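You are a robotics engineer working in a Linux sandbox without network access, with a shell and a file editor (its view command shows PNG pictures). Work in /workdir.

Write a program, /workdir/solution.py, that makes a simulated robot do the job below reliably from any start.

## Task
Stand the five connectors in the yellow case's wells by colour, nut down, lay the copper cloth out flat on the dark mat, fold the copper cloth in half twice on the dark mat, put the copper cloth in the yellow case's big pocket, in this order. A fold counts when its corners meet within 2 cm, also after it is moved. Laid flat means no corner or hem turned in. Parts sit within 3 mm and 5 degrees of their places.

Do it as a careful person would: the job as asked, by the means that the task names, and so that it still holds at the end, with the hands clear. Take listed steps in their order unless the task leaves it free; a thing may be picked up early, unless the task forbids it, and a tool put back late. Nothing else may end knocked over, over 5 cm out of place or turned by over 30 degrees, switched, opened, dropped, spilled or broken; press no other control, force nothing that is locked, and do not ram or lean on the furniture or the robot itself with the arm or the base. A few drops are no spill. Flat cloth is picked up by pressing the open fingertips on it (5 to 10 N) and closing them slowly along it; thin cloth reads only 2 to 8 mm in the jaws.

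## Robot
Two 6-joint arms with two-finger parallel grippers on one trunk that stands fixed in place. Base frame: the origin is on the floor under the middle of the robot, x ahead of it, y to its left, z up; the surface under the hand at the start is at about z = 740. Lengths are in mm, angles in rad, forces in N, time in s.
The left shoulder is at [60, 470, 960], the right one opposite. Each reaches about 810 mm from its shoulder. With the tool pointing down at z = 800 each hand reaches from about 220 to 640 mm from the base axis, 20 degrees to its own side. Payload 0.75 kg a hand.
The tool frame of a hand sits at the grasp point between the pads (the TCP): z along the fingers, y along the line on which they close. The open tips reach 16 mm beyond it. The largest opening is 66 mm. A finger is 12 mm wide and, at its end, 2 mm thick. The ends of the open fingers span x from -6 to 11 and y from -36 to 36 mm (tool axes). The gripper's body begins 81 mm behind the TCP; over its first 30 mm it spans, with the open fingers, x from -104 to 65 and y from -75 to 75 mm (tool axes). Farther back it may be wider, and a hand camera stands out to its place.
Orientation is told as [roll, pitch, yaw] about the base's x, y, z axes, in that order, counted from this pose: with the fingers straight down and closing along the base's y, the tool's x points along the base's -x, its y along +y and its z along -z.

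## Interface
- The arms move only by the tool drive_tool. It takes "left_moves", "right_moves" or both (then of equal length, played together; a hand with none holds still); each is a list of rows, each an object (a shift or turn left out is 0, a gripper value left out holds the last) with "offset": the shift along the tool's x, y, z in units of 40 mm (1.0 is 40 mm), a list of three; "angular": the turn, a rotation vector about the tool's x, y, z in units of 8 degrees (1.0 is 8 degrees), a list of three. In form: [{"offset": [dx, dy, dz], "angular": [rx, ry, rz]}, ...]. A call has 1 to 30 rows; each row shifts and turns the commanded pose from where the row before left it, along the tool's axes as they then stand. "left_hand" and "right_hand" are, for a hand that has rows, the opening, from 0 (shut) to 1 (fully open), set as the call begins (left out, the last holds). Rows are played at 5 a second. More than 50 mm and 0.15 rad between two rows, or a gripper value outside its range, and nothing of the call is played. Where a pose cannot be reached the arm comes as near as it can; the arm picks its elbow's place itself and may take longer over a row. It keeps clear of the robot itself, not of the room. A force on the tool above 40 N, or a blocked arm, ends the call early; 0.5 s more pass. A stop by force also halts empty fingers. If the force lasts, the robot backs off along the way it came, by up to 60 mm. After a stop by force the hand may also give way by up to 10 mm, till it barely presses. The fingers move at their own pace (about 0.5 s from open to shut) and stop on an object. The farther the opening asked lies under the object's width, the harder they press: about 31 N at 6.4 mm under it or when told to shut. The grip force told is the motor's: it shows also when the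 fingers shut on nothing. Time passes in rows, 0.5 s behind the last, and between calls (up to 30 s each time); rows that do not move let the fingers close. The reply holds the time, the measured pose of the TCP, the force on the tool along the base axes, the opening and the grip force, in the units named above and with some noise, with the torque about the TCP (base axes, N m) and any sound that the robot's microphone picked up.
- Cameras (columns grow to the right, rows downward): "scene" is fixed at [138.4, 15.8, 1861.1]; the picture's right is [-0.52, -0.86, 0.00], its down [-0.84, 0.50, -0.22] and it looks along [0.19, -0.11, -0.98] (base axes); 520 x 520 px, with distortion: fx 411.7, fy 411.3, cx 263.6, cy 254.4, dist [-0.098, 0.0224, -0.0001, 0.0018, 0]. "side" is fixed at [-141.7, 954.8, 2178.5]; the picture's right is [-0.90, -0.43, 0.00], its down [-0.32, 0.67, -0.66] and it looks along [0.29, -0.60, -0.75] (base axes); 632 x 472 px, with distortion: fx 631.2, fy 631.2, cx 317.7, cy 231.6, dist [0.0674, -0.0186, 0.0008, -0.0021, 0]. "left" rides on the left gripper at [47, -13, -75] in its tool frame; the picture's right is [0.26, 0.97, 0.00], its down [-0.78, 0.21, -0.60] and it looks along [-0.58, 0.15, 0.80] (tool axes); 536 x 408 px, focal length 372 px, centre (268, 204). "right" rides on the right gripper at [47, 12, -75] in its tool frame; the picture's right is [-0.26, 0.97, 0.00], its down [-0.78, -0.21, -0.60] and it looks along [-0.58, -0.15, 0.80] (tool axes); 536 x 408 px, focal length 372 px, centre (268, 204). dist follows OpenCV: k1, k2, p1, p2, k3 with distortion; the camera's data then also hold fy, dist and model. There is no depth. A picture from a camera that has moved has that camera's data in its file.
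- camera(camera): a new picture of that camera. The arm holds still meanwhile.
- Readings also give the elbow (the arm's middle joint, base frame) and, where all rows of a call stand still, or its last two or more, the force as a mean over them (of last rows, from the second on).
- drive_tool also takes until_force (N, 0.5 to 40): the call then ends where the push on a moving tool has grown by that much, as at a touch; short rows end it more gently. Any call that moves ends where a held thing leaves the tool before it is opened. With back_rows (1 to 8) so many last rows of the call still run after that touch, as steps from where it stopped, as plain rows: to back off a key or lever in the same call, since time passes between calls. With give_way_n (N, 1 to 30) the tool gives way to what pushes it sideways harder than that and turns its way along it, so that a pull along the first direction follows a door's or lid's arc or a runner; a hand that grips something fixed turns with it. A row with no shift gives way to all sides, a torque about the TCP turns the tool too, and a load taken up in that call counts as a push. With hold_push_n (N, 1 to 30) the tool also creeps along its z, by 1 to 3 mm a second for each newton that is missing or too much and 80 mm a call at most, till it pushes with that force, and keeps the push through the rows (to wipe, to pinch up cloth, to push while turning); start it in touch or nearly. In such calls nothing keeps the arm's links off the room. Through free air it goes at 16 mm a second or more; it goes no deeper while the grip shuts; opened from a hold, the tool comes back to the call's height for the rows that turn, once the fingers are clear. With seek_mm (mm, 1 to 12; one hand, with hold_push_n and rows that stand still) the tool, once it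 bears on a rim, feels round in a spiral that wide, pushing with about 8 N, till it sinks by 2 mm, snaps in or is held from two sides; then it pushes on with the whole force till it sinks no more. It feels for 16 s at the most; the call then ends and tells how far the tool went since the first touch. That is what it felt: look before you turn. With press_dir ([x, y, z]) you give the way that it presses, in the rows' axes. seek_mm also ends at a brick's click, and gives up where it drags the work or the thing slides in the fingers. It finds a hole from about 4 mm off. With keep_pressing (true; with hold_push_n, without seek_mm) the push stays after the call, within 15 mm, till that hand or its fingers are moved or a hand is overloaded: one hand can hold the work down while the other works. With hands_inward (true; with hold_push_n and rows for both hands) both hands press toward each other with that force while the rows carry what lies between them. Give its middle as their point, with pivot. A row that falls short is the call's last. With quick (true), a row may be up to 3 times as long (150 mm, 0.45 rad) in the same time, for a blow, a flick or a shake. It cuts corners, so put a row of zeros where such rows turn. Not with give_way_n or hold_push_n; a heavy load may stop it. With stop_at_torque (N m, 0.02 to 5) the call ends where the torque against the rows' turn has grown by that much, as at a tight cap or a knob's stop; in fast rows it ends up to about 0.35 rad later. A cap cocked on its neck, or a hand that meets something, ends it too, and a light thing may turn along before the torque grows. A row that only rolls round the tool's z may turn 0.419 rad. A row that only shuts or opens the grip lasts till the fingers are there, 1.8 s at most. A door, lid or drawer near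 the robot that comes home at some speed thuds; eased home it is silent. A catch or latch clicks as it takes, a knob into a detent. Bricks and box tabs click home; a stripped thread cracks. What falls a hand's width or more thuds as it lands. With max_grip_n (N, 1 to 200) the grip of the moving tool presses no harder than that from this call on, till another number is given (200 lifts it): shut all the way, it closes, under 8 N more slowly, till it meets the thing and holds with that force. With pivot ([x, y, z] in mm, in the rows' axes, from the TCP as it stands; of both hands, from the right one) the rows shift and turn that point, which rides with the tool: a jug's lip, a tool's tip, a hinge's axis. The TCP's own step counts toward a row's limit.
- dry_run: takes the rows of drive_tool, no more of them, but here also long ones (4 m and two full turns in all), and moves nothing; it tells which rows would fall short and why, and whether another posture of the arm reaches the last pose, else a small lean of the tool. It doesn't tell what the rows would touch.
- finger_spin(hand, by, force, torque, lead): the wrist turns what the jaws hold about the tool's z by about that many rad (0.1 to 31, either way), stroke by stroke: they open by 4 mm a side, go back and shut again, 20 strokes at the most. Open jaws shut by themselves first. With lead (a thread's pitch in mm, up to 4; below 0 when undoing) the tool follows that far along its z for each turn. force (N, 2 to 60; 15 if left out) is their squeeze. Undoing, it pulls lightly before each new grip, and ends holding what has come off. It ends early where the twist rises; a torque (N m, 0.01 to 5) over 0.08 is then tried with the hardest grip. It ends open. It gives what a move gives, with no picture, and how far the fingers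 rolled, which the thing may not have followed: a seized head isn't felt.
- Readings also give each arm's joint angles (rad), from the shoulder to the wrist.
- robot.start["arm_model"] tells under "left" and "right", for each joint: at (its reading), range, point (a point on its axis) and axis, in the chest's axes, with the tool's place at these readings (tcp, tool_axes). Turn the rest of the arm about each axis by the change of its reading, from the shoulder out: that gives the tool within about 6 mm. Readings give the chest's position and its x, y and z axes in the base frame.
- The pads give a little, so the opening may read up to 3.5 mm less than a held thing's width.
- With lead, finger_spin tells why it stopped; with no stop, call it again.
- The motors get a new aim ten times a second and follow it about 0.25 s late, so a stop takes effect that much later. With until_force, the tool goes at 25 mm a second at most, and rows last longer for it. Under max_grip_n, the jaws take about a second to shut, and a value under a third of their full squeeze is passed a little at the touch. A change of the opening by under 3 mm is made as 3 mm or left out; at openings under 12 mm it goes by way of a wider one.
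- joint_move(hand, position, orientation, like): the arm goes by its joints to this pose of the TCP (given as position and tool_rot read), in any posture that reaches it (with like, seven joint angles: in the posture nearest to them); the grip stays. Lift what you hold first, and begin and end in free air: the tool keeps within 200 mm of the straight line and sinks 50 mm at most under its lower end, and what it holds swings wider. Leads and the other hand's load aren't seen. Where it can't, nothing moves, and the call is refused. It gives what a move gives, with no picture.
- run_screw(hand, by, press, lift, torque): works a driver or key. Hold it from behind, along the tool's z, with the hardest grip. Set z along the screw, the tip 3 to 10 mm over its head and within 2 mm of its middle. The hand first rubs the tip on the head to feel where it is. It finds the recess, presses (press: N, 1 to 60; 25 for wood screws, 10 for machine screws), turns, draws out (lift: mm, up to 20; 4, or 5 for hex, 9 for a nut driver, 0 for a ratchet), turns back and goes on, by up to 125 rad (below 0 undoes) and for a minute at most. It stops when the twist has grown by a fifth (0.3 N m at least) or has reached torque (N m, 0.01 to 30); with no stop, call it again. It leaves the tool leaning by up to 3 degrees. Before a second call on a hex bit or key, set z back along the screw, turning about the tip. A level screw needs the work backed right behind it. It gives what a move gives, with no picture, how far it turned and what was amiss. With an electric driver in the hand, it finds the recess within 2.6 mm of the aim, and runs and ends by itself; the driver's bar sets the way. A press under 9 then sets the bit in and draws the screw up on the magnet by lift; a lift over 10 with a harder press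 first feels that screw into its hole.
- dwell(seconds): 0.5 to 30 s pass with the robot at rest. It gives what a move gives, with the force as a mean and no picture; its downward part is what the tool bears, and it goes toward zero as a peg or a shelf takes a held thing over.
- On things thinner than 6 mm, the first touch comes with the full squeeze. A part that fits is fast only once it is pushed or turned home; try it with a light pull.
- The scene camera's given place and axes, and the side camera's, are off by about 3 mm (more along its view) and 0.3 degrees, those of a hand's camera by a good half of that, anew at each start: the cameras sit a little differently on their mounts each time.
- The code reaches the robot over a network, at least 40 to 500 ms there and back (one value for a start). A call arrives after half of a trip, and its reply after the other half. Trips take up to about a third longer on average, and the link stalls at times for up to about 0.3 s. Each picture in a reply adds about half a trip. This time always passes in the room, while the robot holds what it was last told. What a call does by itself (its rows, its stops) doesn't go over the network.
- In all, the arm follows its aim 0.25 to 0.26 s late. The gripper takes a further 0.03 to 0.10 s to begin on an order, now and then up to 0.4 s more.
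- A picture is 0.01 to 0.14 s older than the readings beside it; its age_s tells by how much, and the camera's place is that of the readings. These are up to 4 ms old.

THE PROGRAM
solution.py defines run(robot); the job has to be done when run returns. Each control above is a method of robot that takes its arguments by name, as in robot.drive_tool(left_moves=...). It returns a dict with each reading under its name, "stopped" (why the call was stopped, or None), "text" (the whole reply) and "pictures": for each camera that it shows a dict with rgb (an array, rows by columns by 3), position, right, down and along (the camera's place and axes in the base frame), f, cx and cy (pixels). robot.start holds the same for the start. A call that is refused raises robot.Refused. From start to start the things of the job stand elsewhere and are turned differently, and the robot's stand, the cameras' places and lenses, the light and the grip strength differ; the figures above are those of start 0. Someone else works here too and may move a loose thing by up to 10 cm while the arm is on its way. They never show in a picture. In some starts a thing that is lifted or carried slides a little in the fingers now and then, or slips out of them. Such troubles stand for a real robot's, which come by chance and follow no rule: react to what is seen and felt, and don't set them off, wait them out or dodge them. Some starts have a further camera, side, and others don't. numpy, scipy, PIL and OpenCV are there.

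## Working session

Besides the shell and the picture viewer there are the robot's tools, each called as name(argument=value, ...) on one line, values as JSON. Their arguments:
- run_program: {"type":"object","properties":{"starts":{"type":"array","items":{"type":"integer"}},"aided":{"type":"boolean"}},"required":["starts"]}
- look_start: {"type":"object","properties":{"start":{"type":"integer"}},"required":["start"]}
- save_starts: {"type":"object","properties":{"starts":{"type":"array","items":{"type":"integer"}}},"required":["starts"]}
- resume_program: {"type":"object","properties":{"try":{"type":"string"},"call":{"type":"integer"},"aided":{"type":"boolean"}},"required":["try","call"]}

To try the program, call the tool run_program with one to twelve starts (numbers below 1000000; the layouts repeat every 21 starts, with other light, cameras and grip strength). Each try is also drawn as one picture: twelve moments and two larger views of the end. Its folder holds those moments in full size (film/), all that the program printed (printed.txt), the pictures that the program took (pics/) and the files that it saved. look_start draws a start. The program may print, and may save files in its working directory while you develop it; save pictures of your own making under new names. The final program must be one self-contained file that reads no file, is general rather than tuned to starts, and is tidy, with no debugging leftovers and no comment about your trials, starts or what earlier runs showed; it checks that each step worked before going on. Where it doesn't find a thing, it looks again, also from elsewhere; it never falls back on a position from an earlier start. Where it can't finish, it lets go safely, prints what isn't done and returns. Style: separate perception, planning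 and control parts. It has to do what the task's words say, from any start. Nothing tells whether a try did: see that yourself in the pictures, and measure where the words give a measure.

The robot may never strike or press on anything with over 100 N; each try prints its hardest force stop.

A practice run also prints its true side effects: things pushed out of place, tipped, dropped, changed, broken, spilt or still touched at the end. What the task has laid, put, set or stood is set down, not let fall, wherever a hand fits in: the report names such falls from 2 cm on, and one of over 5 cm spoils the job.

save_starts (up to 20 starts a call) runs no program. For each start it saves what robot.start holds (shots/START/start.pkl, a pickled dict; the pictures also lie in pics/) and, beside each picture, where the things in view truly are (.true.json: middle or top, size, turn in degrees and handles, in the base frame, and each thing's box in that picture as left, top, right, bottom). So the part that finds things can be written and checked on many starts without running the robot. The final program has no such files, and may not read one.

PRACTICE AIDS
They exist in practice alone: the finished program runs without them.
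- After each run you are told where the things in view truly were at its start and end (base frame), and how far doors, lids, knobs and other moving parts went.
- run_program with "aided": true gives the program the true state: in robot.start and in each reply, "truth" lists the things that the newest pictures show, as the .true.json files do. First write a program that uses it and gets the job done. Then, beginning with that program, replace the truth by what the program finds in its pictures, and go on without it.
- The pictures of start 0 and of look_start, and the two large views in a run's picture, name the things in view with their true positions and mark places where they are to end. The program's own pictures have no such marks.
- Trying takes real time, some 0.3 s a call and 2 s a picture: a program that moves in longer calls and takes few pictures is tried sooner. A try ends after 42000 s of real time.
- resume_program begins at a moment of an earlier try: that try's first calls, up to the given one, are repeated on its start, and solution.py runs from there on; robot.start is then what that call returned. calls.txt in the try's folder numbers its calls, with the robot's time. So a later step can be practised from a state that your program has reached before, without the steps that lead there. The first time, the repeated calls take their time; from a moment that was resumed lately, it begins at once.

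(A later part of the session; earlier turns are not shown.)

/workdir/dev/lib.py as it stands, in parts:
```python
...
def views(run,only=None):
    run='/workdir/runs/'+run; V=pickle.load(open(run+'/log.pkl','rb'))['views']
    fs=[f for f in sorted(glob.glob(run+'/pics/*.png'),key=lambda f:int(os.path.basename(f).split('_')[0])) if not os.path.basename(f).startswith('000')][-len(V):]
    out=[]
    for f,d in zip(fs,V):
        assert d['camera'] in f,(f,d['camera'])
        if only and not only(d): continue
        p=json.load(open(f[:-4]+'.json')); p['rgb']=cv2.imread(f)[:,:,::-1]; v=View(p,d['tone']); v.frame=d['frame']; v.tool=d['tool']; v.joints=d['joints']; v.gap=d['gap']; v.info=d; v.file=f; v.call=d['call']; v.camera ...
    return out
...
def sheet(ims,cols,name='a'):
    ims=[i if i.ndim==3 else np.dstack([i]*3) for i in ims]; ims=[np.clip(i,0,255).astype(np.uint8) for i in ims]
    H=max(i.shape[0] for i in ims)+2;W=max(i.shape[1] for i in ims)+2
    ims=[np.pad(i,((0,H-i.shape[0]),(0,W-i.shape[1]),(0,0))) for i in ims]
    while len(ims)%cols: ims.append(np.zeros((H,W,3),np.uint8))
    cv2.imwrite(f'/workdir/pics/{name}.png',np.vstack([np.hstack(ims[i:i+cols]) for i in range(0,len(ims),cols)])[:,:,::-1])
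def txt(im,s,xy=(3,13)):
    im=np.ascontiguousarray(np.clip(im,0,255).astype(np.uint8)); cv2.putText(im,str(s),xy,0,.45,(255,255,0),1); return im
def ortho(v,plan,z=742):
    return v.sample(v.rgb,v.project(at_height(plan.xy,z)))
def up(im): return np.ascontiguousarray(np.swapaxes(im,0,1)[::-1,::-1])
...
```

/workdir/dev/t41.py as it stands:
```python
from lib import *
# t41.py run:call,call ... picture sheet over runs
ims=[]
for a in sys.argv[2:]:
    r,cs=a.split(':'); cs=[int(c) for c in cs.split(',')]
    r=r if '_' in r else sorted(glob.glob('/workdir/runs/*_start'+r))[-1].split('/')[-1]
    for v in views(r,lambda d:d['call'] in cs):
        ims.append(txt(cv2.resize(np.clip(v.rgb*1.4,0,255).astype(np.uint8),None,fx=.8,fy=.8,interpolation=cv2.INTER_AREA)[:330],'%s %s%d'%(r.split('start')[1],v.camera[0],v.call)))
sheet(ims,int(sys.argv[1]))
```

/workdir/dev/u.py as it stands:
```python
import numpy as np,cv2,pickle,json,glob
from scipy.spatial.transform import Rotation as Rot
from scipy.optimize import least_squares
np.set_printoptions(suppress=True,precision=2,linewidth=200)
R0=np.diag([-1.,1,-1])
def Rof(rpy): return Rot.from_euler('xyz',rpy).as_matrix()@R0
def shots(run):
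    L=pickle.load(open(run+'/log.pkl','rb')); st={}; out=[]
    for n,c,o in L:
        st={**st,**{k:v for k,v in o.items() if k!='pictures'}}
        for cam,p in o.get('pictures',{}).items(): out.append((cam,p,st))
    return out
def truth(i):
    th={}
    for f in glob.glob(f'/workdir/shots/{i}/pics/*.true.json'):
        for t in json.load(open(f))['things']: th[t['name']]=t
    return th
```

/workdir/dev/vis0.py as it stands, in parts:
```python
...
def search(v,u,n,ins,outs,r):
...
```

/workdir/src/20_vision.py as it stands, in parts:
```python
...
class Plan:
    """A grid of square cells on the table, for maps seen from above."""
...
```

```bash
cd /workdir; for s in 48 50 51 52 53 55 56 57 58 59; do echo == $s; awk '/QUARTER/{p=1} p{print} /MEET/{if(p)exit}' runs/057_start$s/log.txt | cut -c1-230; done
```

```text
== 48
[270] QUARTER t=558 
   [272] hems l[-3,0] [[330,139,764],[333,141,743],[328,-174,743],[333,-176,745]]
   [278] touch 42 l miss[3,-3,0] at[328,-23] yaw -0 lean 29
   [281] gaps [2.1] at ['[330,-26,4][30,-1]'] [[312,116,757],[333,141,743],[329,-174,743],[328,-166,745]]
   [284] hems r[-1,0] [[311,116,757],[333,140,743],[329,-174,743],[328,-166,745]]
   [290] touch 42 r miss[2,2,1] at[484,-19] yaw -0 lean 10
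   [293] gaps [8.4] at ['[488,-20,1][11,0]'] [[318,114,758],[334,138,743],[333,-174,743],[343,-163,746]]
   [295] lifted [[319,115,758],[334,138,743],[333,-174,743],[341,-162,746]]
   [298] low ['[347,-97,30]', '[496,-104,17]'] [[335,44,755],[385,58,743],[408,-14,743],[328,17,752]]
[305] SHAPE 0.300/0.29 true [[334,32,758],[385,53,743],[408,-14,743],[329,13,752]]
      frame [[341,-132],[506,-127],[519,42],[316,57]] [165,170,204,190] ['Tip([341,30],132,f37)', 'Tip([498,-119],-45,f11)', 'Tip([512,35],47,f10)']
      MEET 88 
== 50
[252] QUARTER t=470 
  [253] text: ['stops so far: 1']
   [254] hems l[-3,0] [[326,137,754],[327,-182,758],[329,-183,743],[330,142,743]]
  [255] text: ['stops so far: 1']
  [256] text: ['stops so far: 1']
  [257] text: ['stops so far: 1']
  [258] text: ['stops so far: 1']
  [259] text: ['stops so far: 1']
  [260] text: ['stops so far: 1']
   [260] touch 42 l miss[1,-3,-1] at[325,-23] yaw 0 lean 29
  [261] text: ['stops so far: 1']
  [262] text: ['stops so far: 1']
   [263] gaps [1.9] at ['[326,-23,4][30,0]'] [[309,117,753],[317,-168,757],[327,-182,743],[329,141,743]]
  [264] text: ['stops so far: 1']
  [265] text: ['stops so far: 1']
   [266] hems r[0,0] [[308,114,752],[317,-167,758],[327,-182,743],[328,140,743]]
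  [267] text: ['stops so far: 1']
  [268] text: ['stops so far: 1']
  [269] text: ['stops so far: 1']
  [270] text: ['stops so far: 1']
  [271] text: ['stops so far: 1']
  [272] text: ['stops so far: 1']
   [272] touch 42 r miss[4,3,1] at[487,-17] yaw 0 lean 10
  [273] text: ['stops so far: 1']
  [274] text: ['stops so far: 1']
   [275] gaps [0.0] at ['[490,-23,2][11,0]'] [[308,114,752],[329,-166,759],[330,-181,743],[328,140,743]]
  [276] text: ['stops so far: 1']
  [277] text: ['stops so far: 1']
  [278] text: ['stops so far: 1']
  [279] text: ['stops so far: 1']
  [280] text: ['stops so far: 1']
  [281] text: ['stops so far: 1']
  [282] text: ['stops so far: 1']
  [283] text: ['stops so far: 1']
   [283] touch 46 r miss[2,4,1] at[484,-16] yaw 0 lean 10
  [284] text: ['stops so far: 1']
  [285] text: ['stops so far: 1']
   [286] gaps [9.4] at ['[489,-21,2][11,0]'] [[311,114,751],[335,-166,758],[334,-181,743],[330,140,743]]
  [287] text: ['stops so far: 1']
   [288] lifted [[311,114,752],[334,-166,757],[334,-181,743],[330,140,743]]
  [289] text: ['stops so far: 1']
  [290] text: ['stops so far: 1']
   [291] low ['[347,-98,33]', '[497,-98,18]'] [[318,35,750],[350,23,743],[385,-16,743],[378,60,743]]
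  [292] text: ['stops so far: 1']
  [293] text: ['stops so far: 1']
  [294] text: ['stops so far: 1']
  [295] text: ['stops so far: 1']
  [296] text: ['stops so far: 1']
  [297] text: ['stops so far: 1']
[298] SHAPE 0.295/0.28 true [[319,20,754],[344,14,743],[385,-16,743],[378,60,743]]
      frame [[340,-134],[500,-121],[507,38],[309,75]] [161,160,202,211] ['Tip([332,26],114,f53)']
      MEET 76 
== 51
[230] QUARTER t=406 
   [232] hems l[-2,0] [[332,-185,748],[329,142,743],[326,144,744],[341,-167,762]]
   [238] touch 42 l miss[1,-2,1] at[325,-22] yaw 0 lean 29
   [241] gaps [2.2] at ['[326,-30,4][30,-1]'] [[331,-184,747],[328,139,743],[303,116,743],[333,-154,762]]
   [244] hems r[0,0] [[331,-184,748],[328,139,743],[301,114,743],[333,-154,762]]
   [251] touch 42 r miss[2,4,1] at[484,-15] yaw 0 lean 14
   [254] gaps [0.0] at ['[489,-21,2][14,0]'] [[333,-184,749],[328,139,743],[302,113,743],[342,-154,762]]
   [262] touch 46 r miss[1,5,1] at[483,-14] yaw 0 lean 14
   [265] gaps [1.8] at ['[489,-20,2][14,0]'] [[340,-184,749],[328,139,743],[302,113,743],[351,-155,762]]
   [267] lifted [[339,-184,749],[328,139,743],[302,113,743],[350,-154,762]]
   [270] low ['[346,-97,29]', '[499,-99,16]'] [[444,-26,748],[427,73,743],[336,49,743],[340,35,743]]
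[277] SHAPE 0.306/0.29 true [[443,-26,743],[425,61,743],[336,33,744],[337,24,743]]
      frame [[335,-130],[494,-122],[545,48],[332,69]] [159,178,214,198] ['Tip([342,34],105,f36)', 'Tip([415,47],133,f20)', 'Tip([532,45],14,f13)']
      MEET 122 
== 52
[185] QUARTER t=334 
   [187] hems l[-1,0] [[326,-185,746],[334,141,743],[333,139,756],[327,-181,747]]
   [193] touch 42 l miss[2,-2,2] at[328,-24] yaw 0 lean 29
   [196] gaps [2.0] at ['[330,-27,5][30,-1]'] [[325,-183,747],[333,138,743],[310,110,753],[322,-173,744]]
   [199] hems r[1,0] [[325,-183,746],[331,135,743],[309,106,753],[322,-173,744]]
   [205] touch 42 r miss[1,1,1] at[484,-19] yaw 0 lean 10
   [208] gaps [8.2] at ['[488,-24,2][11,0]'] [[329,-184,747],[333,134,743],[315,107,749],[333,-173,746]]
   [210] lifted [[329,-184,747],[333,134,743],[316,107,749],[332,-173,746]]
   [213] low ['[345,-98,30]', '[491,-99,16]'] [[439,-30,743],[382,48,743],[340,31,743],[351,0,743]]
[220] SHAPE 0.293/0.28 true [[439,-30,743],[383,48,743],[335,16,751],[354,-2,750]]
      frame [[337,-137],[506,-125],[525,37],[333,53]] [169,163,193,191] ['Tip([344,19],108,f36)', 'Tip([501,-117],-55,f9)', 'Tip([344,-131],-137,f8)', 'Tip([519,32],37,f8)']
      MEET 114 
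== 53
[176] QUARTER t=309 
   [178] hems l[-1,0] [[330,-185,743],[333,140,746],[331,142,753],[328,-179,750]]
   [184] touch 42 l miss[2,-3,1] at[325,-26] yaw 1 lean 19
   [187] gaps [0.8] at ['[326,-26,3][19,-1]'] [[330,-185,743],[333,140,745],[326,136,752],[324,-172,749]]
   [196] touch 46 l miss[2,-3,0] at[326,-26] yaw 1 lean 19
   [199] gaps [8.7] at ['[328,-29,3][19,-1]'] [[330,-185,743],[332,138,746],[311,117,753],[318,-163,748]]
   [202] hems r[0,0] [[330,-185,743],[330,135,747],[306,104,753],[318,-163,748]]
   [208] touch 42 r miss[3,3,1] at[484,-18] yaw 1 lean 12
   [211] gaps [7.8] at ['[487,-16,1][14,2]'] [[330,-185,743],[336,134,748],[316,105,751],[328,-168,750]]
   [213] lifted [[330,-185,743],[337,134,748],[319,106,751],[328,-168,750]]
  [214] stopped: stopped in row 19 (right hand): the held thing left the tool; the commanded pose is now the measured one
  [214] text: ['stopped in row 19 (right hand): the held thing left the tool; the commanded pose is now the measured one']
   [214] SETBACK stopped in row 19 (right hand): the held thing left the tool; the commanded pose is now the measured one
  [215] text: ['left hand out of reach, approached as far as the arm can: row 3 (row 3: the arm would meet the other arm; short by 19.0 mm and 0.07 rad)', 'the right wrist leant on something, up to 6 N']
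[218] SHAPE 0.279/0.27 true [[394,-71,743],[385,50,745],[296,52,746],[344,20,744]]
      frame [[315,-109],[489,-34],[461,178],[302,130]] [189,213,166,239] ['Tip([388,-65],-149,f84)', 'Tip([387,-65],-152,f81)', 'Tip([387,-64],-155,f79)', 'Tip([388,-65],-148,f79)', 'Tip([386,-62],-158,f77)', 'Tip([385,-58],-159,f
      MEET 157 
== 55
[171] QUARTER t=295 
   [173] hems l[-2,0] [[329,-182,743],[332,143,743],[328,145,751],[326,-178,748]]
   [179] touch 42 l miss[0,-2,1] at[324,-20] yaw -2 lean 29
   [182] gaps [2.0] at ['[325,-20,5][30,-1]'] [[329,-182,743],[330,139,743],[313,126,748],[316,-163,748]]
   [185] hems r[-5,0] [[329,-182,743],[330,139,743],[313,125,747],[316,-163,748]]
   [193] touch 42 r miss[1,1,0] at[477,-20] yaw -2 lean 9
   [196] gaps [7.9] at ['[480,-24,1][9,0]'] [[329,-182,743],[332,138,743],[320,123,747],[323,-163,749]]
   [198] lifted [[329,-182,743],[335,138,743],[323,124,747],[322,-161,749]]
   [201] low ['[345,-95,31]', '[489,-100,18]'] [[423,-30,743],[434,58,743],[325,40,751],[345,41,743]]
[208] SHAPE 0.317/0.3 true [[423,-30,743],[443,60,743],[323,20,749],[341,23,743]]
      frame [[337,-140],[498,-121],[555,93],[324,13]] [162,221,245,154] ['Tip([530,53],57,f47)', 'Tip([343,-134],-131,f8)']
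      MEET 127 
== 56
[215] QUARTER t=383 
   [217] hems l[-1,0] [[323,-210,756],[332,108,759],[329,111,746],[325,-215,750]]
   [223] touch 42 l miss[1,-2,3] at[325,-54] yaw -0 lean 29
   [226] gaps [1.6] at ['[325,-61,6][30,-2]'] [[317,-203,753],[312,81,758],[327,108,746],[324,-213,750]]
   [229] hems r[0,0] [[318,-203,753],[310,79,757],[327,108,746],[324,-213,750]]
   [235] touch 42 r miss[0,1,0] at[473,-53] yaw -0 lean 0
   [238] gaps [2.6] at ['[475,-50,-1][1,0]'] [[333,-201,755],[317,78,758],[329,107,746],[333,-211,757]]
   [240] lifted [[331,-201,755],[318,78,758],[330,107,746],[333,-211,756]]
   [243] low ['[329,-99,30]', '[471,-98,15]'] [[316,22,743],[333,43,758],[367,37,743],[405,-20,746]]
[250] SHAPE 0.298/0.29 true [[312,21,743],[331,27,758],[367,37,743],[405,-20,743]]
      frame [[323,-132],[492,-127],[501,51],[307,52]] [169,178,194,184] ['Tip([325,22],121,f34)', 'Tip([483,-116],-50,f14)', 'Tip([329,-125],-130,f9)', 'Tip([499,43],74,f8)']
      MEET 102 
== 57
[229] QUARTER t=450 
   [231] hems l[0,0] [[335,-182,743],[331,142,743],[328,140,745],[334,-185,755]]
   [237] touch 42 l miss[1,-2,1] at[330,-25] yaw 1 lean 19
   [240] gaps [2.3] at ['[332,-29,4][20,-1]'] [[334,-180,743],[331,141,743],[306,111,743],[326,-168,758]]
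   [243] hems r[-4,0] [[334,-180,743],[331,141,743],[305,107,743],[326,-168,757]]
   [249] touch 42 r miss[3,3,1] at[486,-17] yaw 1 lean 12
   [252] gaps [0.0] at ['[490,-21,0][13,1]'] [[335,-180,743],[331,141,743],[305,107,743],[339,-170,756]]
   [260] touch 46 r miss[1,4,0] at[483,-16] yaw 1 lean 12
   [263] gaps [8.5] at ['[488,-21,1][12,0]'] [[339,-180,743],[333,140,743],[311,106,743],[345,-169,756]]
   [265] lifted [[339,-180,743],[333,140,743],[311,106,743],[343,-169,756]]
   [268] low ['[346,-95,30]', '[485,-99,15]'] [[398,-27,743],[384,56,743],[327,40,743],[330,14,743]]
[275] SHAPE 0.307/0.28 true [[402,-35,743],[386,56,743],[322,22,743],[333,15,743]]
      frame [[330,-140],[490,-129],[521,34],[312,69]] [160,167,211,210] ['Tip([325,23],104,f47)', 'Tip([511,27],35,f12)']
      MEET 98 
== 58
[210] QUARTER t=410 
   [212] hems l[0,0] [[329,-210,753],[331,109,759],[334,117,747],[334,-208,743]]
   [218] touch 42 l miss[1,-3,2] at[326,-53] yaw 0 lean 29
   [221] gaps [1.5] at ['[328,-56,6][30,-1]'] [[319,-195,754],[313,87,756],[332,115,748],[333,-208,743]]
   [224] hems r[0,0] [[319,-195,754],[312,86,756],[332,114,748],[333,-208,743]]
   [230] touch 42 r miss[2,2,1] at[479,-46] yaw 0 lean 2
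   [233] gaps [8.9] at ['[482,-46,0][2,1]'] [[334,-195,754],[320,84,756],[335,113,747],[337,-208,743]]
   [235] lifted [[333,-195,754],[321,84,756],[336,114,747],[337,-208,743]]
   [238] low ['[378,-94,27]', '[522,-98,14]'] [[353,33,743],[370,36,760],[406,57,744],[385,12,743]]
[245] SHAPE 0.277/0.28 true [[353,22,743],[372,26,758],[414,61,746],[388,12,743]]
      frame [[369,-126],[526,-128],[530,41],[344,64]] [157,169,187,192] ['Tip([369,30],125,f42)', 'Tip([513,-112],-51,f21)']
      MEET 72 
== 59
[182] QUARTER t=322 
   [184] hems l[1,0] [[335,-212,748],[330,112,743],[326,113,747],[338,-205,754]]
   [190] touch 42 l miss[1,-3,4] at[329,-55] yaw 0 lean 29
   [193] gaps [3.1] at ['[331,-55,8][30,0]'] [[334,-211,750],[329,110,743],[308,93,746],[324,-188,752]]
   [196] hems r[-5,0] [[334,-211,750],[328,110,743],[307,90,746],[324,-188,752]]
   [203] touch 42 r miss[1,2,1] at[475,-49] yaw 0 lean 0
   [206] gaps [8.6] at ['[477,-52,0][0,0]'] [[337,-212,749],[330,109,743],[311,89,746],[331,-188,753]]
   [208] lifted [[337,-212,749],[332,109,743],[313,90,745],[331,-188,753]]
   [211] low ['[328,-98,31]', '[466,-98,17]'] [[482,-13,743],[391,35,743],[302,43,748],[342,24,745]]
[218] SHAPE 0.336/0.33 true [[482,-13,743],[391,34,743],[301,22,748],[338,5,745]]
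      frame [[320,-144],[479,-124],[544,37],[295,61]] [160,173,250,206] ['Tip([309,21],108,f42)', 'Tip([382,46],148,f14)']
      MEET 184 
```

```bash
cd /workdir; for s in 48 50 51 52 53 55 56 57 58 59; do echo == $s $(grep -o '^d[0-9.]* ' runs/057_start$s/printed.txt); grep -v 'text:' runs/057_start$s/log.txt | grep -B2 -A7 HALVE | head -10 | cut -c1-230; done; cd dev; python3 t41.py 4 48:272,279,280,281,295 52:187,196,210 58:212,221,235 53:213
```

```text
== 48 d8.0
[243] SHAPE 0.957/0.91 true [[287,143,752],[602,143,752],[581,-159,754],[275,-155,743]]
      frame [[274,-167],[584,-171],[606,151],[293,149]] [310,323,313,317] ['Tip([295,-1],-179,f11)', 'Tip([280,-160],-130,f9)']
[243] HALVE t=501 
   [246] hems l[0,-1] r[0,2] [[287,143,752],[602,143,752],[581,-159,754],[275,-155,743]]
   [252] touch 42 l miss[0,-1,0] at[445,138] yaw -94 lean 0 r miss[0,1,0] at[426,-156] yaw 86 lean 0
   [256] gaps [2.9, 2.3] at ['[446,134,1][0,0]', '[429,-152,-1][1,1]'] [[299,153,751],[578,149,752],[568,-167,753],[288,-161,743]]
   [259] low ['[450,121,29]', '[451,-162,24]'] [[314,138,767],[321,136,743],[310,-173,743],[313,-176,744]]
[266] SHAPE 0.515/0.5 true [[330,139,764],[333,141,743],[328,-174,743],[333,-176,745]]
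      frame [[323,-185],[490,-178],[485,136],[322,145]] [167,314,163,330] ['Tip([333,136],139,f14)', 'Tip([332,-176],-136,f12)']
      MEET 21 
== 50 d8.0
[225] SHAPE 0.985/0.94 true [[271,138,754],[267,-166,754],[576,-174,748],[591,144,752]]
      frame [[270,-165],[578,-173],[598,156],[275,151]] [309,330,323,316] ['Tip([593,148],59,f10)', 'Tip([281,-21],-171,f9)', 'Tip([279,143],114,f9)']
[225] HALVE t=418 
   [228] hems l[0,1] r[0,3] [[271,138,754],[267,-166,754],[576,-174,748],[591,144,752]]
   [234] touch 42 l miss[0,-1,1] at[433,143] yaw -92 lean 0 r miss[1,1,0] at[421,-155] yaw 88 lean 0
   [238] gaps [2.1, 2.2] at ['[435,142,2][1,-1]', '[421,-153,-1][0,0]'] [[289,153,752],[275,-168,757],[563,-177,743],[580,147,751]]
   [241] low ['[449,127,27]', '[450,-167,25]'] [[306,136,754],[308,-183,758],[310,-184,743],[310,141,743]]
[248] SHAPE 0.522/0.5 true [[326,137,754],[327,-182,758],[329,-183,743],[330,142,743]]
      frame [[318,-185],[486,-180],[486,140],[322,144]] [168,320,164,329] ['Tip([329,-181],-160,f11)', 'Tip([329,139],146,f8)']
      MEET 15 
== 51 d5.5
[203] SHAPE 1.005/0.96 true [[567,-195,743],[591,126,751],[270,154,743],[264,-146,760]]
      frame [[249,-160],[563,-193],[595,132],[275,161]] [316,327,322,322] ['Tip([261,-151],-143,f15)']
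[203] HALVE t=355 
   [206] hems l[0,-1] r[0,1] [[567,-195,743],[591,126,751],[270,154,743],[264,-146,760]]
   [212] touch 42 l miss[0,-2,1] at[432,134] yaw -95 lean 0 r miss[3,2,0] at[407,-163] yaw 85 lean 0
   [216] gaps [2.8, 2.2] at ['[433,132,1][1,-1]', '[403,-160,-1][0,0]'] [[549,-195,743],[578,130,752],[289,162,743],[273,-150,760]]
   [219] low ['[451,126,28]', '[450,-167,26]'] [[314,-185,747],[315,143,743],[311,143,745],[323,-167,762]]
[226] SHAPE 0.522/0.5 true [[332,-185,748],[329,142,743],[326,144,744],[341,-167,762]]
      frame [[320,-186],[488,-179],[483,142],[320,145]] [169,321,163,331] ['Tip([331,-180],-152,f12)']
      MEET 25 
== 52 d5.5
[158] SHAPE 1.014/0.97 true [[605,-194,743],[615,124,757],[297,146,755],[285,-168,743]]
      frame [[283,-168],[602,-192],[618,132],[297,155]] [319,324,322,323] []
[158] HALVE t=284 
   [161] hems l[0,-1] r[0,2] [[605,-194,743],[615,124,757],[297,146,755],[285,-168,743]]
   [167] touch 42 l miss[3,-2,2] at[457,130] yaw -93 lean 0 r miss[1,1,0] at[441,-167] yaw 87 lean 0
   [171] gaps [2.4, 2.0] at ['[454,130,2][0,0]', '[441,-164,0][0,0]'] [[587,-194,743],[600,128,757],[313,151,748],[296,-172,743]]
   [174] low ['[450,127,27]', '[451,-168,27]'] [[310,-186,747],[317,140,743],[316,137,756],[309,-182,747]]
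[181] SHAPE 0.519/0.49 true [[326,-185,746],[334,141,743],[333,139,756],[327,-181,747]]
      frame [[317,-186],[481,-184],[491,142],[326,142]] [164,326,164,328] ['Tip([325,-181],-151,f9)']
      MEET 13 
== 53 d5.5
[147] SHAPE 1.020/0.98 true [[576,-208,743],[602,114,743],[285,143,754],[255,-167,750]]
      frame [[249,-172],[573,-210],[605,115],[288,149]] [326,326,318,324] ['Tip([598,111],30,f8)']
[147] HALVE t=255 
   [150] hems l[0,0] r[0,1] [[576,-208,743],[602,114,743],[285,143,754],[255,-167,750]]
   [158] touch 42 l miss[-1,1,1] at[442,123] yaw -96 lean 0 r miss[1,1,-1] at[410,-178] yaw 84 lean 0
   [162] gaps [2.7, 2.3] at ['[445,120,2][0,0]', '[411,-177,-1][0,0]'] [[557,-210,743],[595,114,743],[307,151,750],[268,-169,750]]
   [165] low ['[448,129,25]', '[451,-172,24]'] [[314,-187,743],[313,137,746],[311,140,752],[312,-182,751]]
[172] SHAPE 0.527/0.49 true [[330,-185,743],[333,140,746],[331,142,753],[328,-179,750]]
      frame [[318,-188],[486,-182],[486,140],[320,143]] [168,322,166,330] ['Tip([326,-183],-149,f9)']
      MEET 9 
== 55 d8.0
[132] SHAPE 0.971/0.92 true [[609,-150,743],[599,162,763],[294,166,750],[284,-138,746]]
      frame [[286,-150],[606,-164],[602,173],[295,154]] [319,336,307,304] ['Tip([601,-151],-69,f14)', 'Tip([290,-141],-113,f10)']
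[132] HALVE t=226 
   [135] hems l[0,-2] r[0,0] [[609,-150,743],[599,162,763],[294,166,750],[284,-138,746]]
   [141] touch 42 l miss[3,-3,2] at[448,148] yaw -90 lean 0 r miss[1,2,-1] at[444,-145] yaw 90 lean 0
   [145] gaps [0.0, 2.5] at ['[444,147,2][0,-1]', '[441,-142,0][1,0]'] [[589,-159,743],[598,159,763],[294,167,749],[296,-146,746]]
   [154] touch 46 l miss[1,-2,1] at[446,149] yaw -90 lean 0
   [157] gaps [2.9] at ['[446,148,1][1,-1]'] [[589,-159,743],[589,159,763],[304,174,745],[296,-146,746]]
   [160] low ['[451,128,27]', '[449,-165,26]'] [[313,-181,743],[314,144,743],[311,146,750],[308,-177,749]]
[167] SHAPE 0.517/0.5 true [[329,-182,743],[332,143,743],[328,145,751],[326,-178,748]]
== 56 d5.5
[176] SHAPE 0.981/0.95 true [[282,-211,750],[266,107,755],[589,104,743],[599,-204,743]]
      frame [[282,-212],[591,-209],[581,109],[263,114]] [309,319,318,326] []
[176] HALVE t=314 
   [179] hems l[0,2] r[0,1] [[282,-211,750],[266,107,755],[589,104,743],[599,-204,743]]
   [185] touch 42 l miss[2,-3,1] at[422,100] yaw -87 lean 0 r miss[2,3,0] at[435,-196] yaw 93 lean 0
   [189] gaps [0.0, 7.0] at ['[418,98,1][0,-1]', '[434,-196,-1][0,0]'] [[288,-215,749],[269,107,755],[589,105,743],[577,-211,743]]
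   [198] touch 46 l miss[0,1,0] at[420,105] yaw -87 lean 0
   [201] gaps [2.6] at ['[423,101,1][0,0]'] [[287,-215,749],[283,108,755],[570,115,743],[577,-209,743]]
   [204] low ['[452,100,24]', '[449,-197,23]'] [[305,-209,757],[315,110,759],[311,111,746],[307,-214,751]]
[211] SHAPE 0.518/0.51 true [[323,-210,756],[332,108,759],[329,111,746],[325,-215,750]]
== 57 d8.0
[202] SHAPE 1.003/0.95 true [[599,-161,751],[614,146,761],[296,156,743],[283,-159,752]]
      frame [[283,-162],[598,-170],[618,159],[298,158]] [315,330,319,321] []
[202] HALVE t=393 
   [205] hems l[0,0] r[0,1] [[599,-161,751],[614,146,761],[296,156,743],[283,-159,752]]
   [211] touch 42 l miss[2,-2,0] at[456,147] yaw -93 lean 0 r miss[2,2,-1] at[439,-153] yaw 87 lean 0
   [215] gaps [2.3, 2.2] at ['[455,144,1][1,0]', '[437,-151,-2][0,0]'] [[585,-168,750],[598,147,761],[310,162,743],[297,-162,755]]
   [218] low ['[450,127,27]', '[449,-168,24]'] [[315,-181,743],[313,142,743],[309,140,744],[315,-184,756]]
[225] SHAPE 0.532/0.49 true [[335,-182,743],[331,142,743],[328,140,745],[334,-185,755]]
      frame [[321,-188],[493,-180],[487,141],[322,143]] [172,322,165,331] ['Tip([331,-180],-140,f12)']
      MEET 12 
== 58 d8.0
[183] SHAPE 1.009/0.99 true [[265,-208,752],[267,107,754],[586,120,744],[584,-200,753]]
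      frame [[266,-213],[585,-206],[585,120],[269,110]] [319,327,316,324] []
[183] HALVE t=353 
   [186] hems l[0,0] r[0,0] [[265,-208,752],[267,107,754],[586,120,744],[584,-200,753]]
   [192] touch 42 l miss[2,-4,1] at[425,101] yaw -90 lean 0 r miss[2,2,1] at[423,-198] yaw 90 lean 0
   [196] gaps [2.5, 2.3] at ['[422,98,2][1,-1]', '[422,-196,-1][0,0]'] [[279,-210,751],[281,111,755],[571,120,743],[570,-204,753]]
   [199] low ['[450,96,29]', '[451,-196,24]'] [[314,-211,753],[313,109,758],[318,116,747],[318,-209,743]]
[206] SHAPE 0.525/0.52 true [[329,-210,753],[331,109,759],[334,117,747],[334,-208,743]]
      frame [[317,-215],[484,-210],[484,113],[320,117]] [167,322,164,331] ['Tip([325,-210],-146,f9)']
      MEET 15 
== 59 d8.0
[154] SHAPE 0.991/0.95 true [[583,-234,743],[608,88,744],[288,103,748],[271,-194,749]]
      frame [[265,-203],[587,-238],[611,93],[298,108]] [324,332,314,313] ['Tip([274,-195],-138,f12)', 'Tip([605,85],54,f10)', 'Tip([289,-48],171,f8)']
[154] HALVE t=271 
   [157] hems l[0,2] r[0,2] [[583,-234,743],[608,88,744],[288,103,748],[271,-194,749]]
   [164] touch 42 l miss[-1,-1,2] at[449,92] yaw -95 lean 0 r miss[2,1,0] at[425,-207] yaw 85 lean 0
   [168] gaps [2.2, 2.2] at ['[452,88,2][1,-1]', '[425,-206,-1][0,0]'] [[570,-232,743],[596,91,744],[308,115,744],[286,-203,751]]
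   [171] low ['[450,98,27]', '[449,-196,27]'] [[314,-212,747],[310,112,743],[307,113,746],[317,-205,755]]
[178] SHAPE 0.523/0.5 true [[335,-212,748],[330,112,743],[326,113,747],[338,-205,754]]
      frame [[321,-216],[492,-210],[487,107],[321,112]] [171,317,167,328] ['Tip([334,-209],-152,f14)']
      MEET 10 
```

View /workdir/pics/a.png

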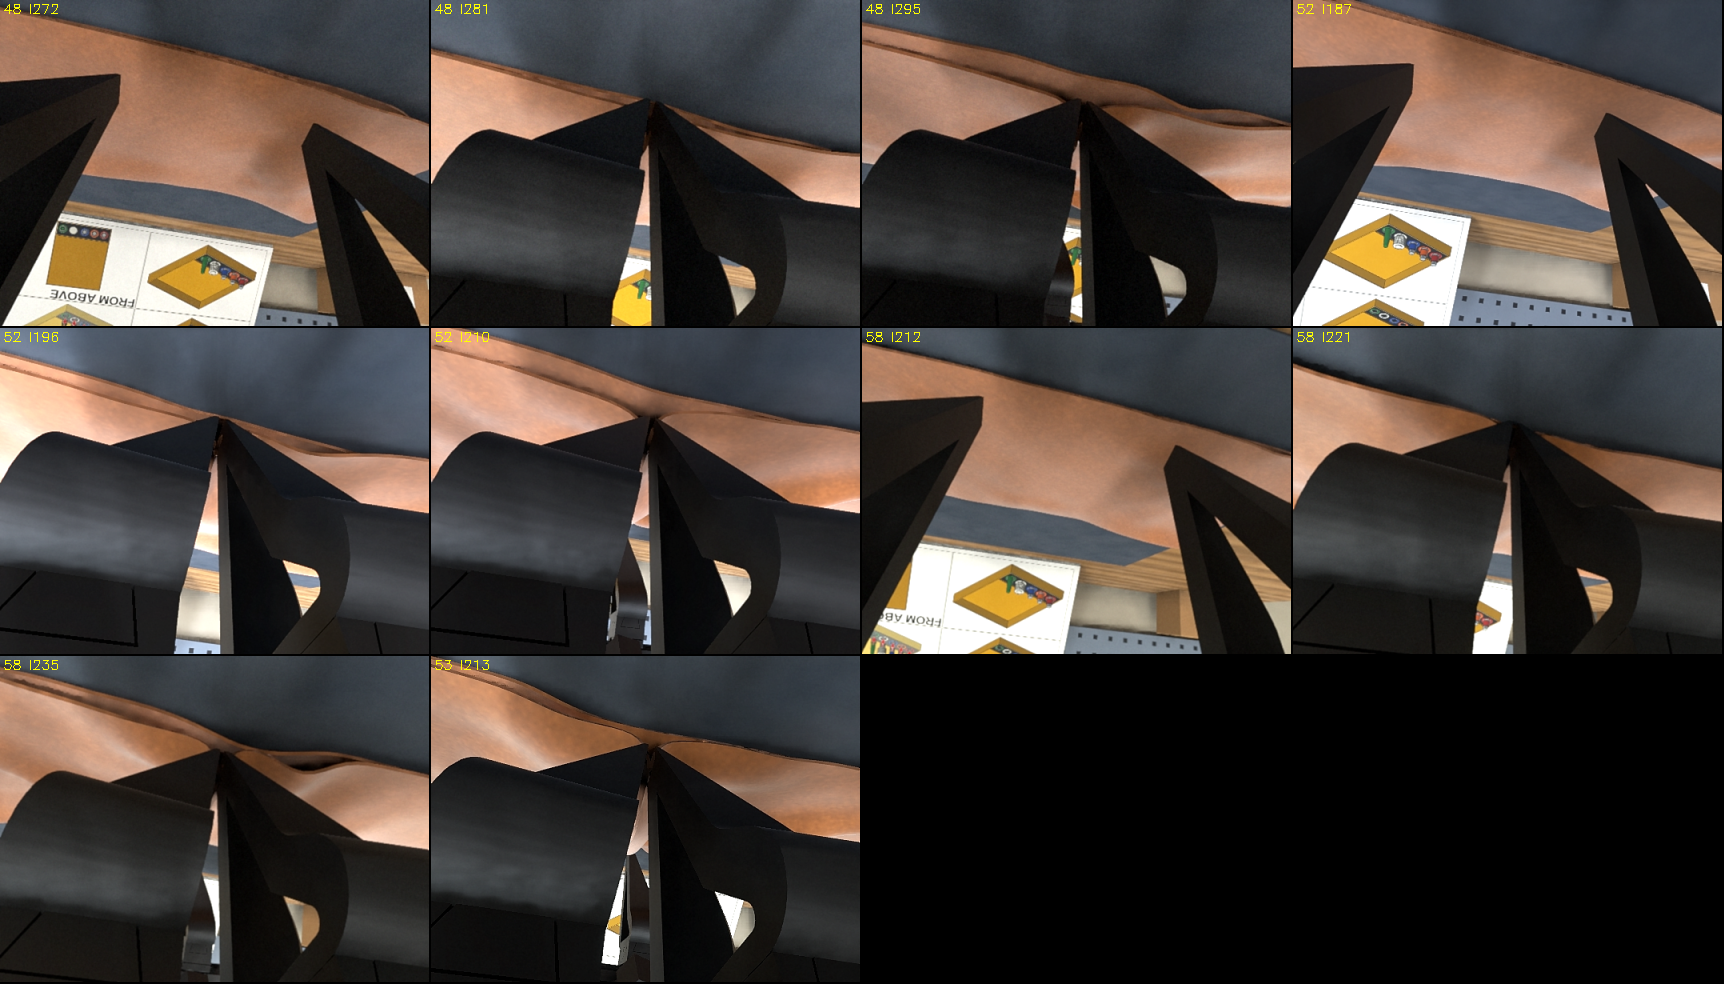

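```bash
cd /workdir; for s in 24 25 26 28 29 30 31 32 33 35; do echo == $s; grep -v 'text:' runs/055_start$s/log.txt | awk '/QUARTER/{p=1} p{print} /MEET/{p=0}' | cut -c1-200 | grep -v frame; done | head -150
```

```text
== 24
[483] QUARTER t=865 
   [485] hems r[-1,0] [[468,113,745],[465,-206,745],[465,-207,743],[465,117,744]]
   [491] touch 42 r miss[1,3,1] at[461,-39] yaw 1 lean 7
   slid [-12,-3,0] in 4
   [498] hems r[-3,0] [[467,108,745],[460,-203,745],[465,-207,743],[465,117,744]]
   [501] hems l[-7,0] r[0,0] [[467,108,745],[460,-203,745],[465,-207,743],[465,117,744]]
   [507] touch 42 l miss[1,-2,2] at[321,-47] yaw 1 lean 40 r miss[1,4,0] at[471,-39] yaw 1 lean 7
   [511] gaps [1.7, 0.0] at ['[324,-49]', '[474,-37]'] [[462,100,745],[461,-187,746],[463,-205,743],[457,117,744]]
   [519] touch 52 r miss[2,2,0] at[472,-41] yaw 1 lean 7
   [522] gaps [2.1] at ['[475,-35]'] [[471,88,744],[471,-173,746],[474,-186,743],[461,107,744]]
   [525] low ['[384,-93,27]', '[532,-100,8]'] [[543,27,744],[476,51,746],[517,38,743],[534,42,744]]
[532] SHAPE 0.274/0.27 true [[535,6,744],[475,31,747],[511,17,743],[528,22,744]]
      MEET 65 
== 25
[505] QUARTER t=905 
   [507] hems r[1,0] [[466,-183,743],[451,-166,743],[462,146,743],[465,134,744]]
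   [513] touch 42 r miss[1,1,2] at[463,-19] yaw 1 lean 7
   slid [-11,-3,0] in 4
   [520] hems r[-6,0] [[467,-181,743],[451,-166,743],[461,146,743],[465,129,744]]
   [523] hems l[13,0] r[0,0] [[467,-181,743],[451,-166,743],[461,146,743],[465,129,744]]
   [524] SETBACK the way is blocked
[527] SHAPE 0.525/0.5 true [[467,-181,743],[451,-166,743],[461,146,743],[465,129,744]]
      MEET 22 
[527] QUARTER t=939 
   [529] hems r[0,0] [[467,-181,743],[451,-166,743],[461,146,743],[465,129,744]]
   [535] touch 42 r miss[0,2,1] at[456,-19] yaw 0 lean 7
   slid [-11,-3,0] in 4
   [542] hems r[0,0] [[466,-178,743],[451,-166,743],[461,146,744],[464,124,744]]
   [545] hems l[3,0] r[0,0] [[466,-178,743],[451,-166,743],[461,146,744],[464,124,744]]
   [546] SETBACK the way is blocked
[549] SHAPE 0.524/0.51 true [[466,-178,743],[451,-166,743],[461,146,744],[464,124,744]]
      MEET 22 
[549] QUARTER t=975 
   [551] hems r[1,0] [[466,-178,743],[451,-166,743],[461,146,744],[464,124,744]]
   [559] touch 42 r miss[1,3,1] at[457,-17] yaw 1 lean 7
   slid [-10,-4,0] in 3
   [565] hems r[0,0] [[465,-176,743],[451,-166,743],[461,146,744],[463,122,745]]
   [568] hems l[0,0] r[0,0] [[465,-176,743],[451,-166,743],[461,146,744],[463,122,745]]
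   [569] SETBACK the way is blocked
[572] SHAPE 0.525/0.51 true [[465,-176,743],[451,-166,743],[461,146,744],[463,122,745]]
      MEET 24 
== 26
[277] QUARTER t=448 
   [279] hems r[0,0] [[478,-183,743],[472,-175,746],[469,145,752],[468,142,751]]
   [286] touch 42 r miss[3,1,1] at[467,-18] yaw 1 lean 7
   slid [-14,-1,0] in 4
   [293] hems r[-2,0] [[478,-183,743],[472,-172,746],[469,144,753],[468,141,751]]
   [296] hems l[-2,0] r[0,0] [[478,-183,743],[472,-172,746],[469,144,753],[468,141,751]]
   [297] SETBACK the way is blocked
[300] SHAPE 0.517/0.5 true [[478,-183,743],[472,-172,746],[469,144,753],[468,141,751]]
      MEET 13 
[300] QUARTER t=481 
   [302] hems r[0,0] [[478,-183,743],[472,-172,746],[469,144,753],[468,141,751]]
   [309] touch 42 r miss[2,3,1] at[464,-17] yaw 0 lean 7
   slid [-13,-1,0] in 4
   [316] hems r[0,0] [[478,-183,743],[472,-169,746],[471,139,751],[469,142,751]]
   [319] hems l[-2,0] r[0,0] [[478,-183,743],[472,-169,746],[471,139,751],[469,142,751]]
   [320] SETBACK the way is blocked
[323] SHAPE 0.515/0.49 true [[478,-183,743],[472,-169,746],[471,139,751],[469,142,751]]
      MEET 16 
[323] QUARTER t=515 
   [325] hems r[0,0] [[478,-183,743],[472,-169,746],[471,139,751],[469,142,751]]
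   [331] touch 42 r miss[0,3,0] at[462,-18] yaw 0 lean 7
   slid [-12,-1,0] in 4
   [338] hems r[0,0] [[478,-183,743],[472,-165,745],[471,135,751],[468,141,751]]
   [341] hems l[-1,0] r[0,0] [[478,-183,743],[472,-165,745],[471,135,751],[468,141,751]]
   [347] touch 42 l miss[2,-2,3] at[326,-23] yaw 0 lean 40 r miss[1,1,-1] at[476,-20] yaw 0 lean 9
   [351] gaps [2.0, 2.0] at ['[329,-28]', '[479,-21]'] [[483,-169,743],[475,-155,745],[465,124,752],[471,124,751]]
   [354] low ['[338,-97,27]', '[481,-102,15]'] [[479,43,743],[462,36,743],[472,49,755],[477,42,753]]
[361] SHAPE 0.259/0.26 true [[480,31,743],[463,25,743],[471,34,754],[476,29,753]]
      MEET 18 
== 28
[342] QUARTER t=591 
   [344] hems r[0,0] [[466,-209,744],[463,107,761],[466,115,743],[464,-209,743]]
   [350] touch 42 r miss[0,2,1] at[462,-50] yaw -1 lean 7
   slid [-12,-1,0] in 4
   [357] hems r[-1,0] [[466,-206,744],[463,105,760],[466,115,743],[464,-209,743]]
   [360] hems l[-1,0] r[0,0] [[466,-206,744],[463,105,760],[466,115,743],[464,-209,743]]
   [366] touch 42 l miss[2,-1,2] at[323,-51] yaw -1 lean 40 r miss[1,2,1] at[474,-49] yaw -1 lean 7
   [370] gaps [1.6, 1.6] at ['[330,-53]', '[477,-50]'] [[471,-190,745],[459,87,760],[457,112,743],[458,-209,743]]
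   [373] low ['[384,-96,29]', '[525,-100,12]'] [[509,49,743],[518,38,760],[401,53,743],[356,5,743]]
[380] SHAPE 0.329/0.32 true [[509,32,743],[515,22,760],[400,56,743],[355,4,743]]
      MEET 162 
== 29
[484] QUARTER t=865 
   [486] hems r[2,0] [[465,-181,752],[462,139,755],[466,141,743],[464,-180,743]]
   [492] touch 42 r miss[1,1,1] at[464,-19] yaw -0 lean 7
   slid [-13,-1,0] in 4
   [499] hems r[-2,0] [[465,-176,754],[463,136,755],[466,141,743],[463,-180,743]]
   [502] hems l[-2,0] r[0,0] [[465,-176,754],[463,136,755],[466,141,743],[463,-180,743]]
   [508] touch 42 l miss[1,-3,0] at[321,-23] yaw -0 lean 40 r miss[2,1,0] at[475,-19] yaw -0 lean 9
   [512] gaps [0.0, 1.9] at ['[325,-23]', '[478,-21]'] [[474,-164,753],[470,121,755],[476,124,743],[473,-166,743]]
   [522] touch 52 l miss[2,-3,0] at[322,-24] yaw -0 lean 40
   [525] gaps [1.9] at ['[332,-21]'] [[470,-165,750],[458,121,754],[472,124,744],[471,-166,743]]
   [528] low ['[350,-98,28]', '[490,-101,14]'] [[467,37,743],[470,43,767],[484,41,762],[473,31,755]]
[535] SHAPE 0.253/0.24 true [[469,24,743],[469,30,766],[483,29,761],[473,18,754]]
      MEET 24 
== 30
[336] QUARTER t=563 
   [338] hems r[2,0] [[473,-183,743],[470,-181,761],[471,139,758],[469,135,753]]
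   [345] touch 42 r miss[2,1,2] at[468,-19] yaw -0 lean 9
   slid [-13,-2,0] in 4
   [352] hems r[-3,0] [[473,-183,743],[469,-179,761],[474,134,754],[470,137,752]]
   [355] hems l[-2,0] r[0,0] [[473,-183,743],[469,-179,761],[474,134,754],[470,137,752]]
   [356] SETBACK the way is blocked
[359] SHAPE 0.528/0.5 true [[473,-183,743],[469,-179,761],[474,134,754],[470,137,752]]
      MEET 19 
[359] QUARTER t=598 
   [361] hems r[1,0] [[473,-183,743],[469,-179,761],[474,134,754],[470,137,752]]
   [367] touch 42 r miss[2,2,1] at[465,-18] yaw -0 lean 7
   slid [-12,-1,0] in 4
   [374] hems r[0,0] [[473,-183,743],[469,-178,761],[475,131,752],[470,137,752]]
   [377] hems l[0,0] r[0,0] [[473,-183,743],[469,-178,761],[475,131,752],[470,137,752]]
   [378] SETBACK the way is blocked
[381] SHAPE 0.529/0.5 true [[473,-183,743],[469,-178,761],[475,131,752],[470,137,752]]
      MEET 19 
[381] QUARTER t=631 
   [383] hems r[0,0] [[473,-183,743],[469,-178,761],[475,131,752],[470,137,752]]
   [389] touch 42 r miss[2,1,1] at[465,-19] yaw -0 lean 7
   slid [-16,1,0] in 4
   [396] hems r[0,0] [[473,-183,743],[468,-172,762],[474,129,751],[469,136,753]]
   [399] hems l[0,0] r[0,0] [[473,-183,743],[468,-172,762],[474,129,751],[469,136,753]]
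   [400] SETBACK the way is blocked
[403] SHAPE 0.529/0.5 true [[473,-183,743],[468,-172,762],[474,129,751],[469,136,753]]
      MEET 23 
[403] QUARTER t=664 
   [405] hems r[0,0] [[473,-183,743],[468,-172,762],[474,129,751],[469,136,753]]
   [411] touch 42 r miss[2,0,0] at[465,-19] yaw -0 lean 7
   slid [-11,-3,0] in 5
   [419] hems r[-5,0] [[473,-182,743],[468,-169,761],[475,129,750],[469,136,753]]
   [422] hems l[0,0] r[0,0] [[473,-182,743],[468,-169,761],[475,129,750],[469,136,753]]
   [423] SETBACK the way is blocked
[426] SHAPE 0.518/0.5 true [[473,-182,743],[468,-169,761],[475,129,750],[469,136,753]]
      MEET 23 
[426] QUARTER t=700 
   [428] hems r[-2,0] [[473,-182,743],[468,-169,761],[475,129,750],[469,136,753]]
   [434] touch 42 r miss[0,0,0] at[458,-19] yaw -0 lean 7
   slid [-13,-1,1] in 5
   [442] hems r[-6,0] [[473,-178,743],[468,-167,759],[475,126,749],[468,134,754]]
   [448] touch 42 r miss[2,2,0] at[454,-18] yaw -0 lean 7
   slid [-15,0,1] in 5
   [456] hems r[-14,0] [[473,-175,743],[468,-165,758],[474,122,749],[470,131,753]]
   [464] touch 42 r miss[2,0,0] at[439,-19] yaw -0 lean 7
   slid [-11,-2,1] in 5
   [472] hems r[-10,0] [[472,-170,743],[469,-160,753],[473,118,749],[470,127,753]]
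   [475] hems l[0,0] r[0,0] [[472,-170,743],[469,-160,753],[473,118,749],[470,127,753]]
   [476] SETBACK the way is blocked
[479] SHAPE 0.463/0.45 true [[472,-170,743],[469,-160,753],[473,118,749],[470,127,753]]
      MEET 14 
```

```bash
cd /workdir/dev; for s in 31 32 33 35; do echo == $s; grep -v 'text:' ../runs/055_start$s/log.txt | awk '/QUARTER/{p=1} p{print} /MEET/{p=0}' | cut -c1-170 | grep -E 'hems|gaps|MEET'; done; cat > t47.py <<'E'
from lib import *
import re
# ortho crops at hem looks in F2 of 055
ims=[]
for s in (24,26,28,29,31,32,33,35):
    r='055_start%d'%s; L=open('/workdir/runs/'+r+'/log.txt').read()
    L=L[L.index('QUARTER'):]; cs=[int(c) for c in re.findall(r'\[(\d+)\] hems r',L)][:2]
    m=re.search(r'touch 42 r miss\S+ at\[(\d+),(-?\d+)\]',L); c=np.array([int(m.group(1))+15,int(m.group(2))])
    for v in views(r,lambda d:d['call'] in cs):
        ims.append(txt(up(ortho(v,Plan(c-(35,50),c+(25,50),.25),746)*1.4),'%d %d'%(s,v.call)))
sheet(ims,4)
E
python3 t47.py
```

```text
== 31
   [339] hems r[1,0] [[472,-183,755],[467,-178,751],[472,144,743],[469,138,745]]
   [352] hems r[-3,0] [[471,-179,752],[468,-179,750],[472,144,743],[468,133,745]]
   [355] hems l[-6,0] r[0,0] [[471,-179,752],[468,-179,750],[472,144,743],[468,133,745]]
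   [365] gaps [1.9, 1.9] at ['[331,-24]', '[478,-17]'] [[475,-168,752],[475,-162,750],[474,130,743],[464,121,745]]
      MEET 25 
== 32
   [368] hems r[1,0] [[464,-181,743],[467,-181,743],[468,138,755],[469,143,743]]
   [380] hems r[-5,0] [[464,-181,743],[464,-181,745],[470,132,755],[469,143,743]]
   [383] hems l[0,0] r[0,0] [[464,-181,743],[464,-181,745],[470,132,755],[469,143,743]]
   [393] gaps [3.1, 1.8] at ['[331,-29]', '[475,-23]'] [[463,-181,743],[470,-158,743],[466,119,752],[457,143,743]]
      MEET 95 
== 33
   [443] hems r[-1,0] [[471,-165,745],[466,-179,747],[485,133,744],[452,148,743]]
   [456] hems r[0,0] [[474,-161,746],[467,-179,748],[485,133,744],[456,144,743]]
   [459] hems l[8,0] r[0,0] [[474,-161,746],[467,-179,748],[485,133,744],[456,144,743]]
   [470] gaps [3.4, 2.1] at ['[347,-20]', '[488,-14]'] [[483,-141,758],[479,-148,749],[499,105,743],[467,123,743]]
      MEET 54 
== 35
   [331] hems r[0,0] [[485,-203,743],[452,-211,747],[467,111,750],[468,120,743]]
   [343] hems r[0,0] [[485,-203,743],[452,-209,747],[468,107,750],[468,120,743]]
   [346] hems l[5,0] r[0,0] [[485,-203,743],[452,-209,747],[468,107,750],[468,120,743]]
      MEET 34 
   [352] hems r[0,0] [[485,-203,743],[452,-209,747],[468,107,750],[468,120,743]]
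   [365] hems r[0,0] [[485,-203,743],[451,-208,747],[468,105,750],[468,120,743]]
   [368] hems l[7,0] r[0,0] [[485,-203,743],[451,-208,747],[468,105,750],[468,120,743]]
   [378] gaps [2.0, 1.7] at ['[344,-57]', '[486,-47]'] [[492,-188,743],[455,-200,746],[472,92,749],[474,101,743]]
      MEET 49 
```

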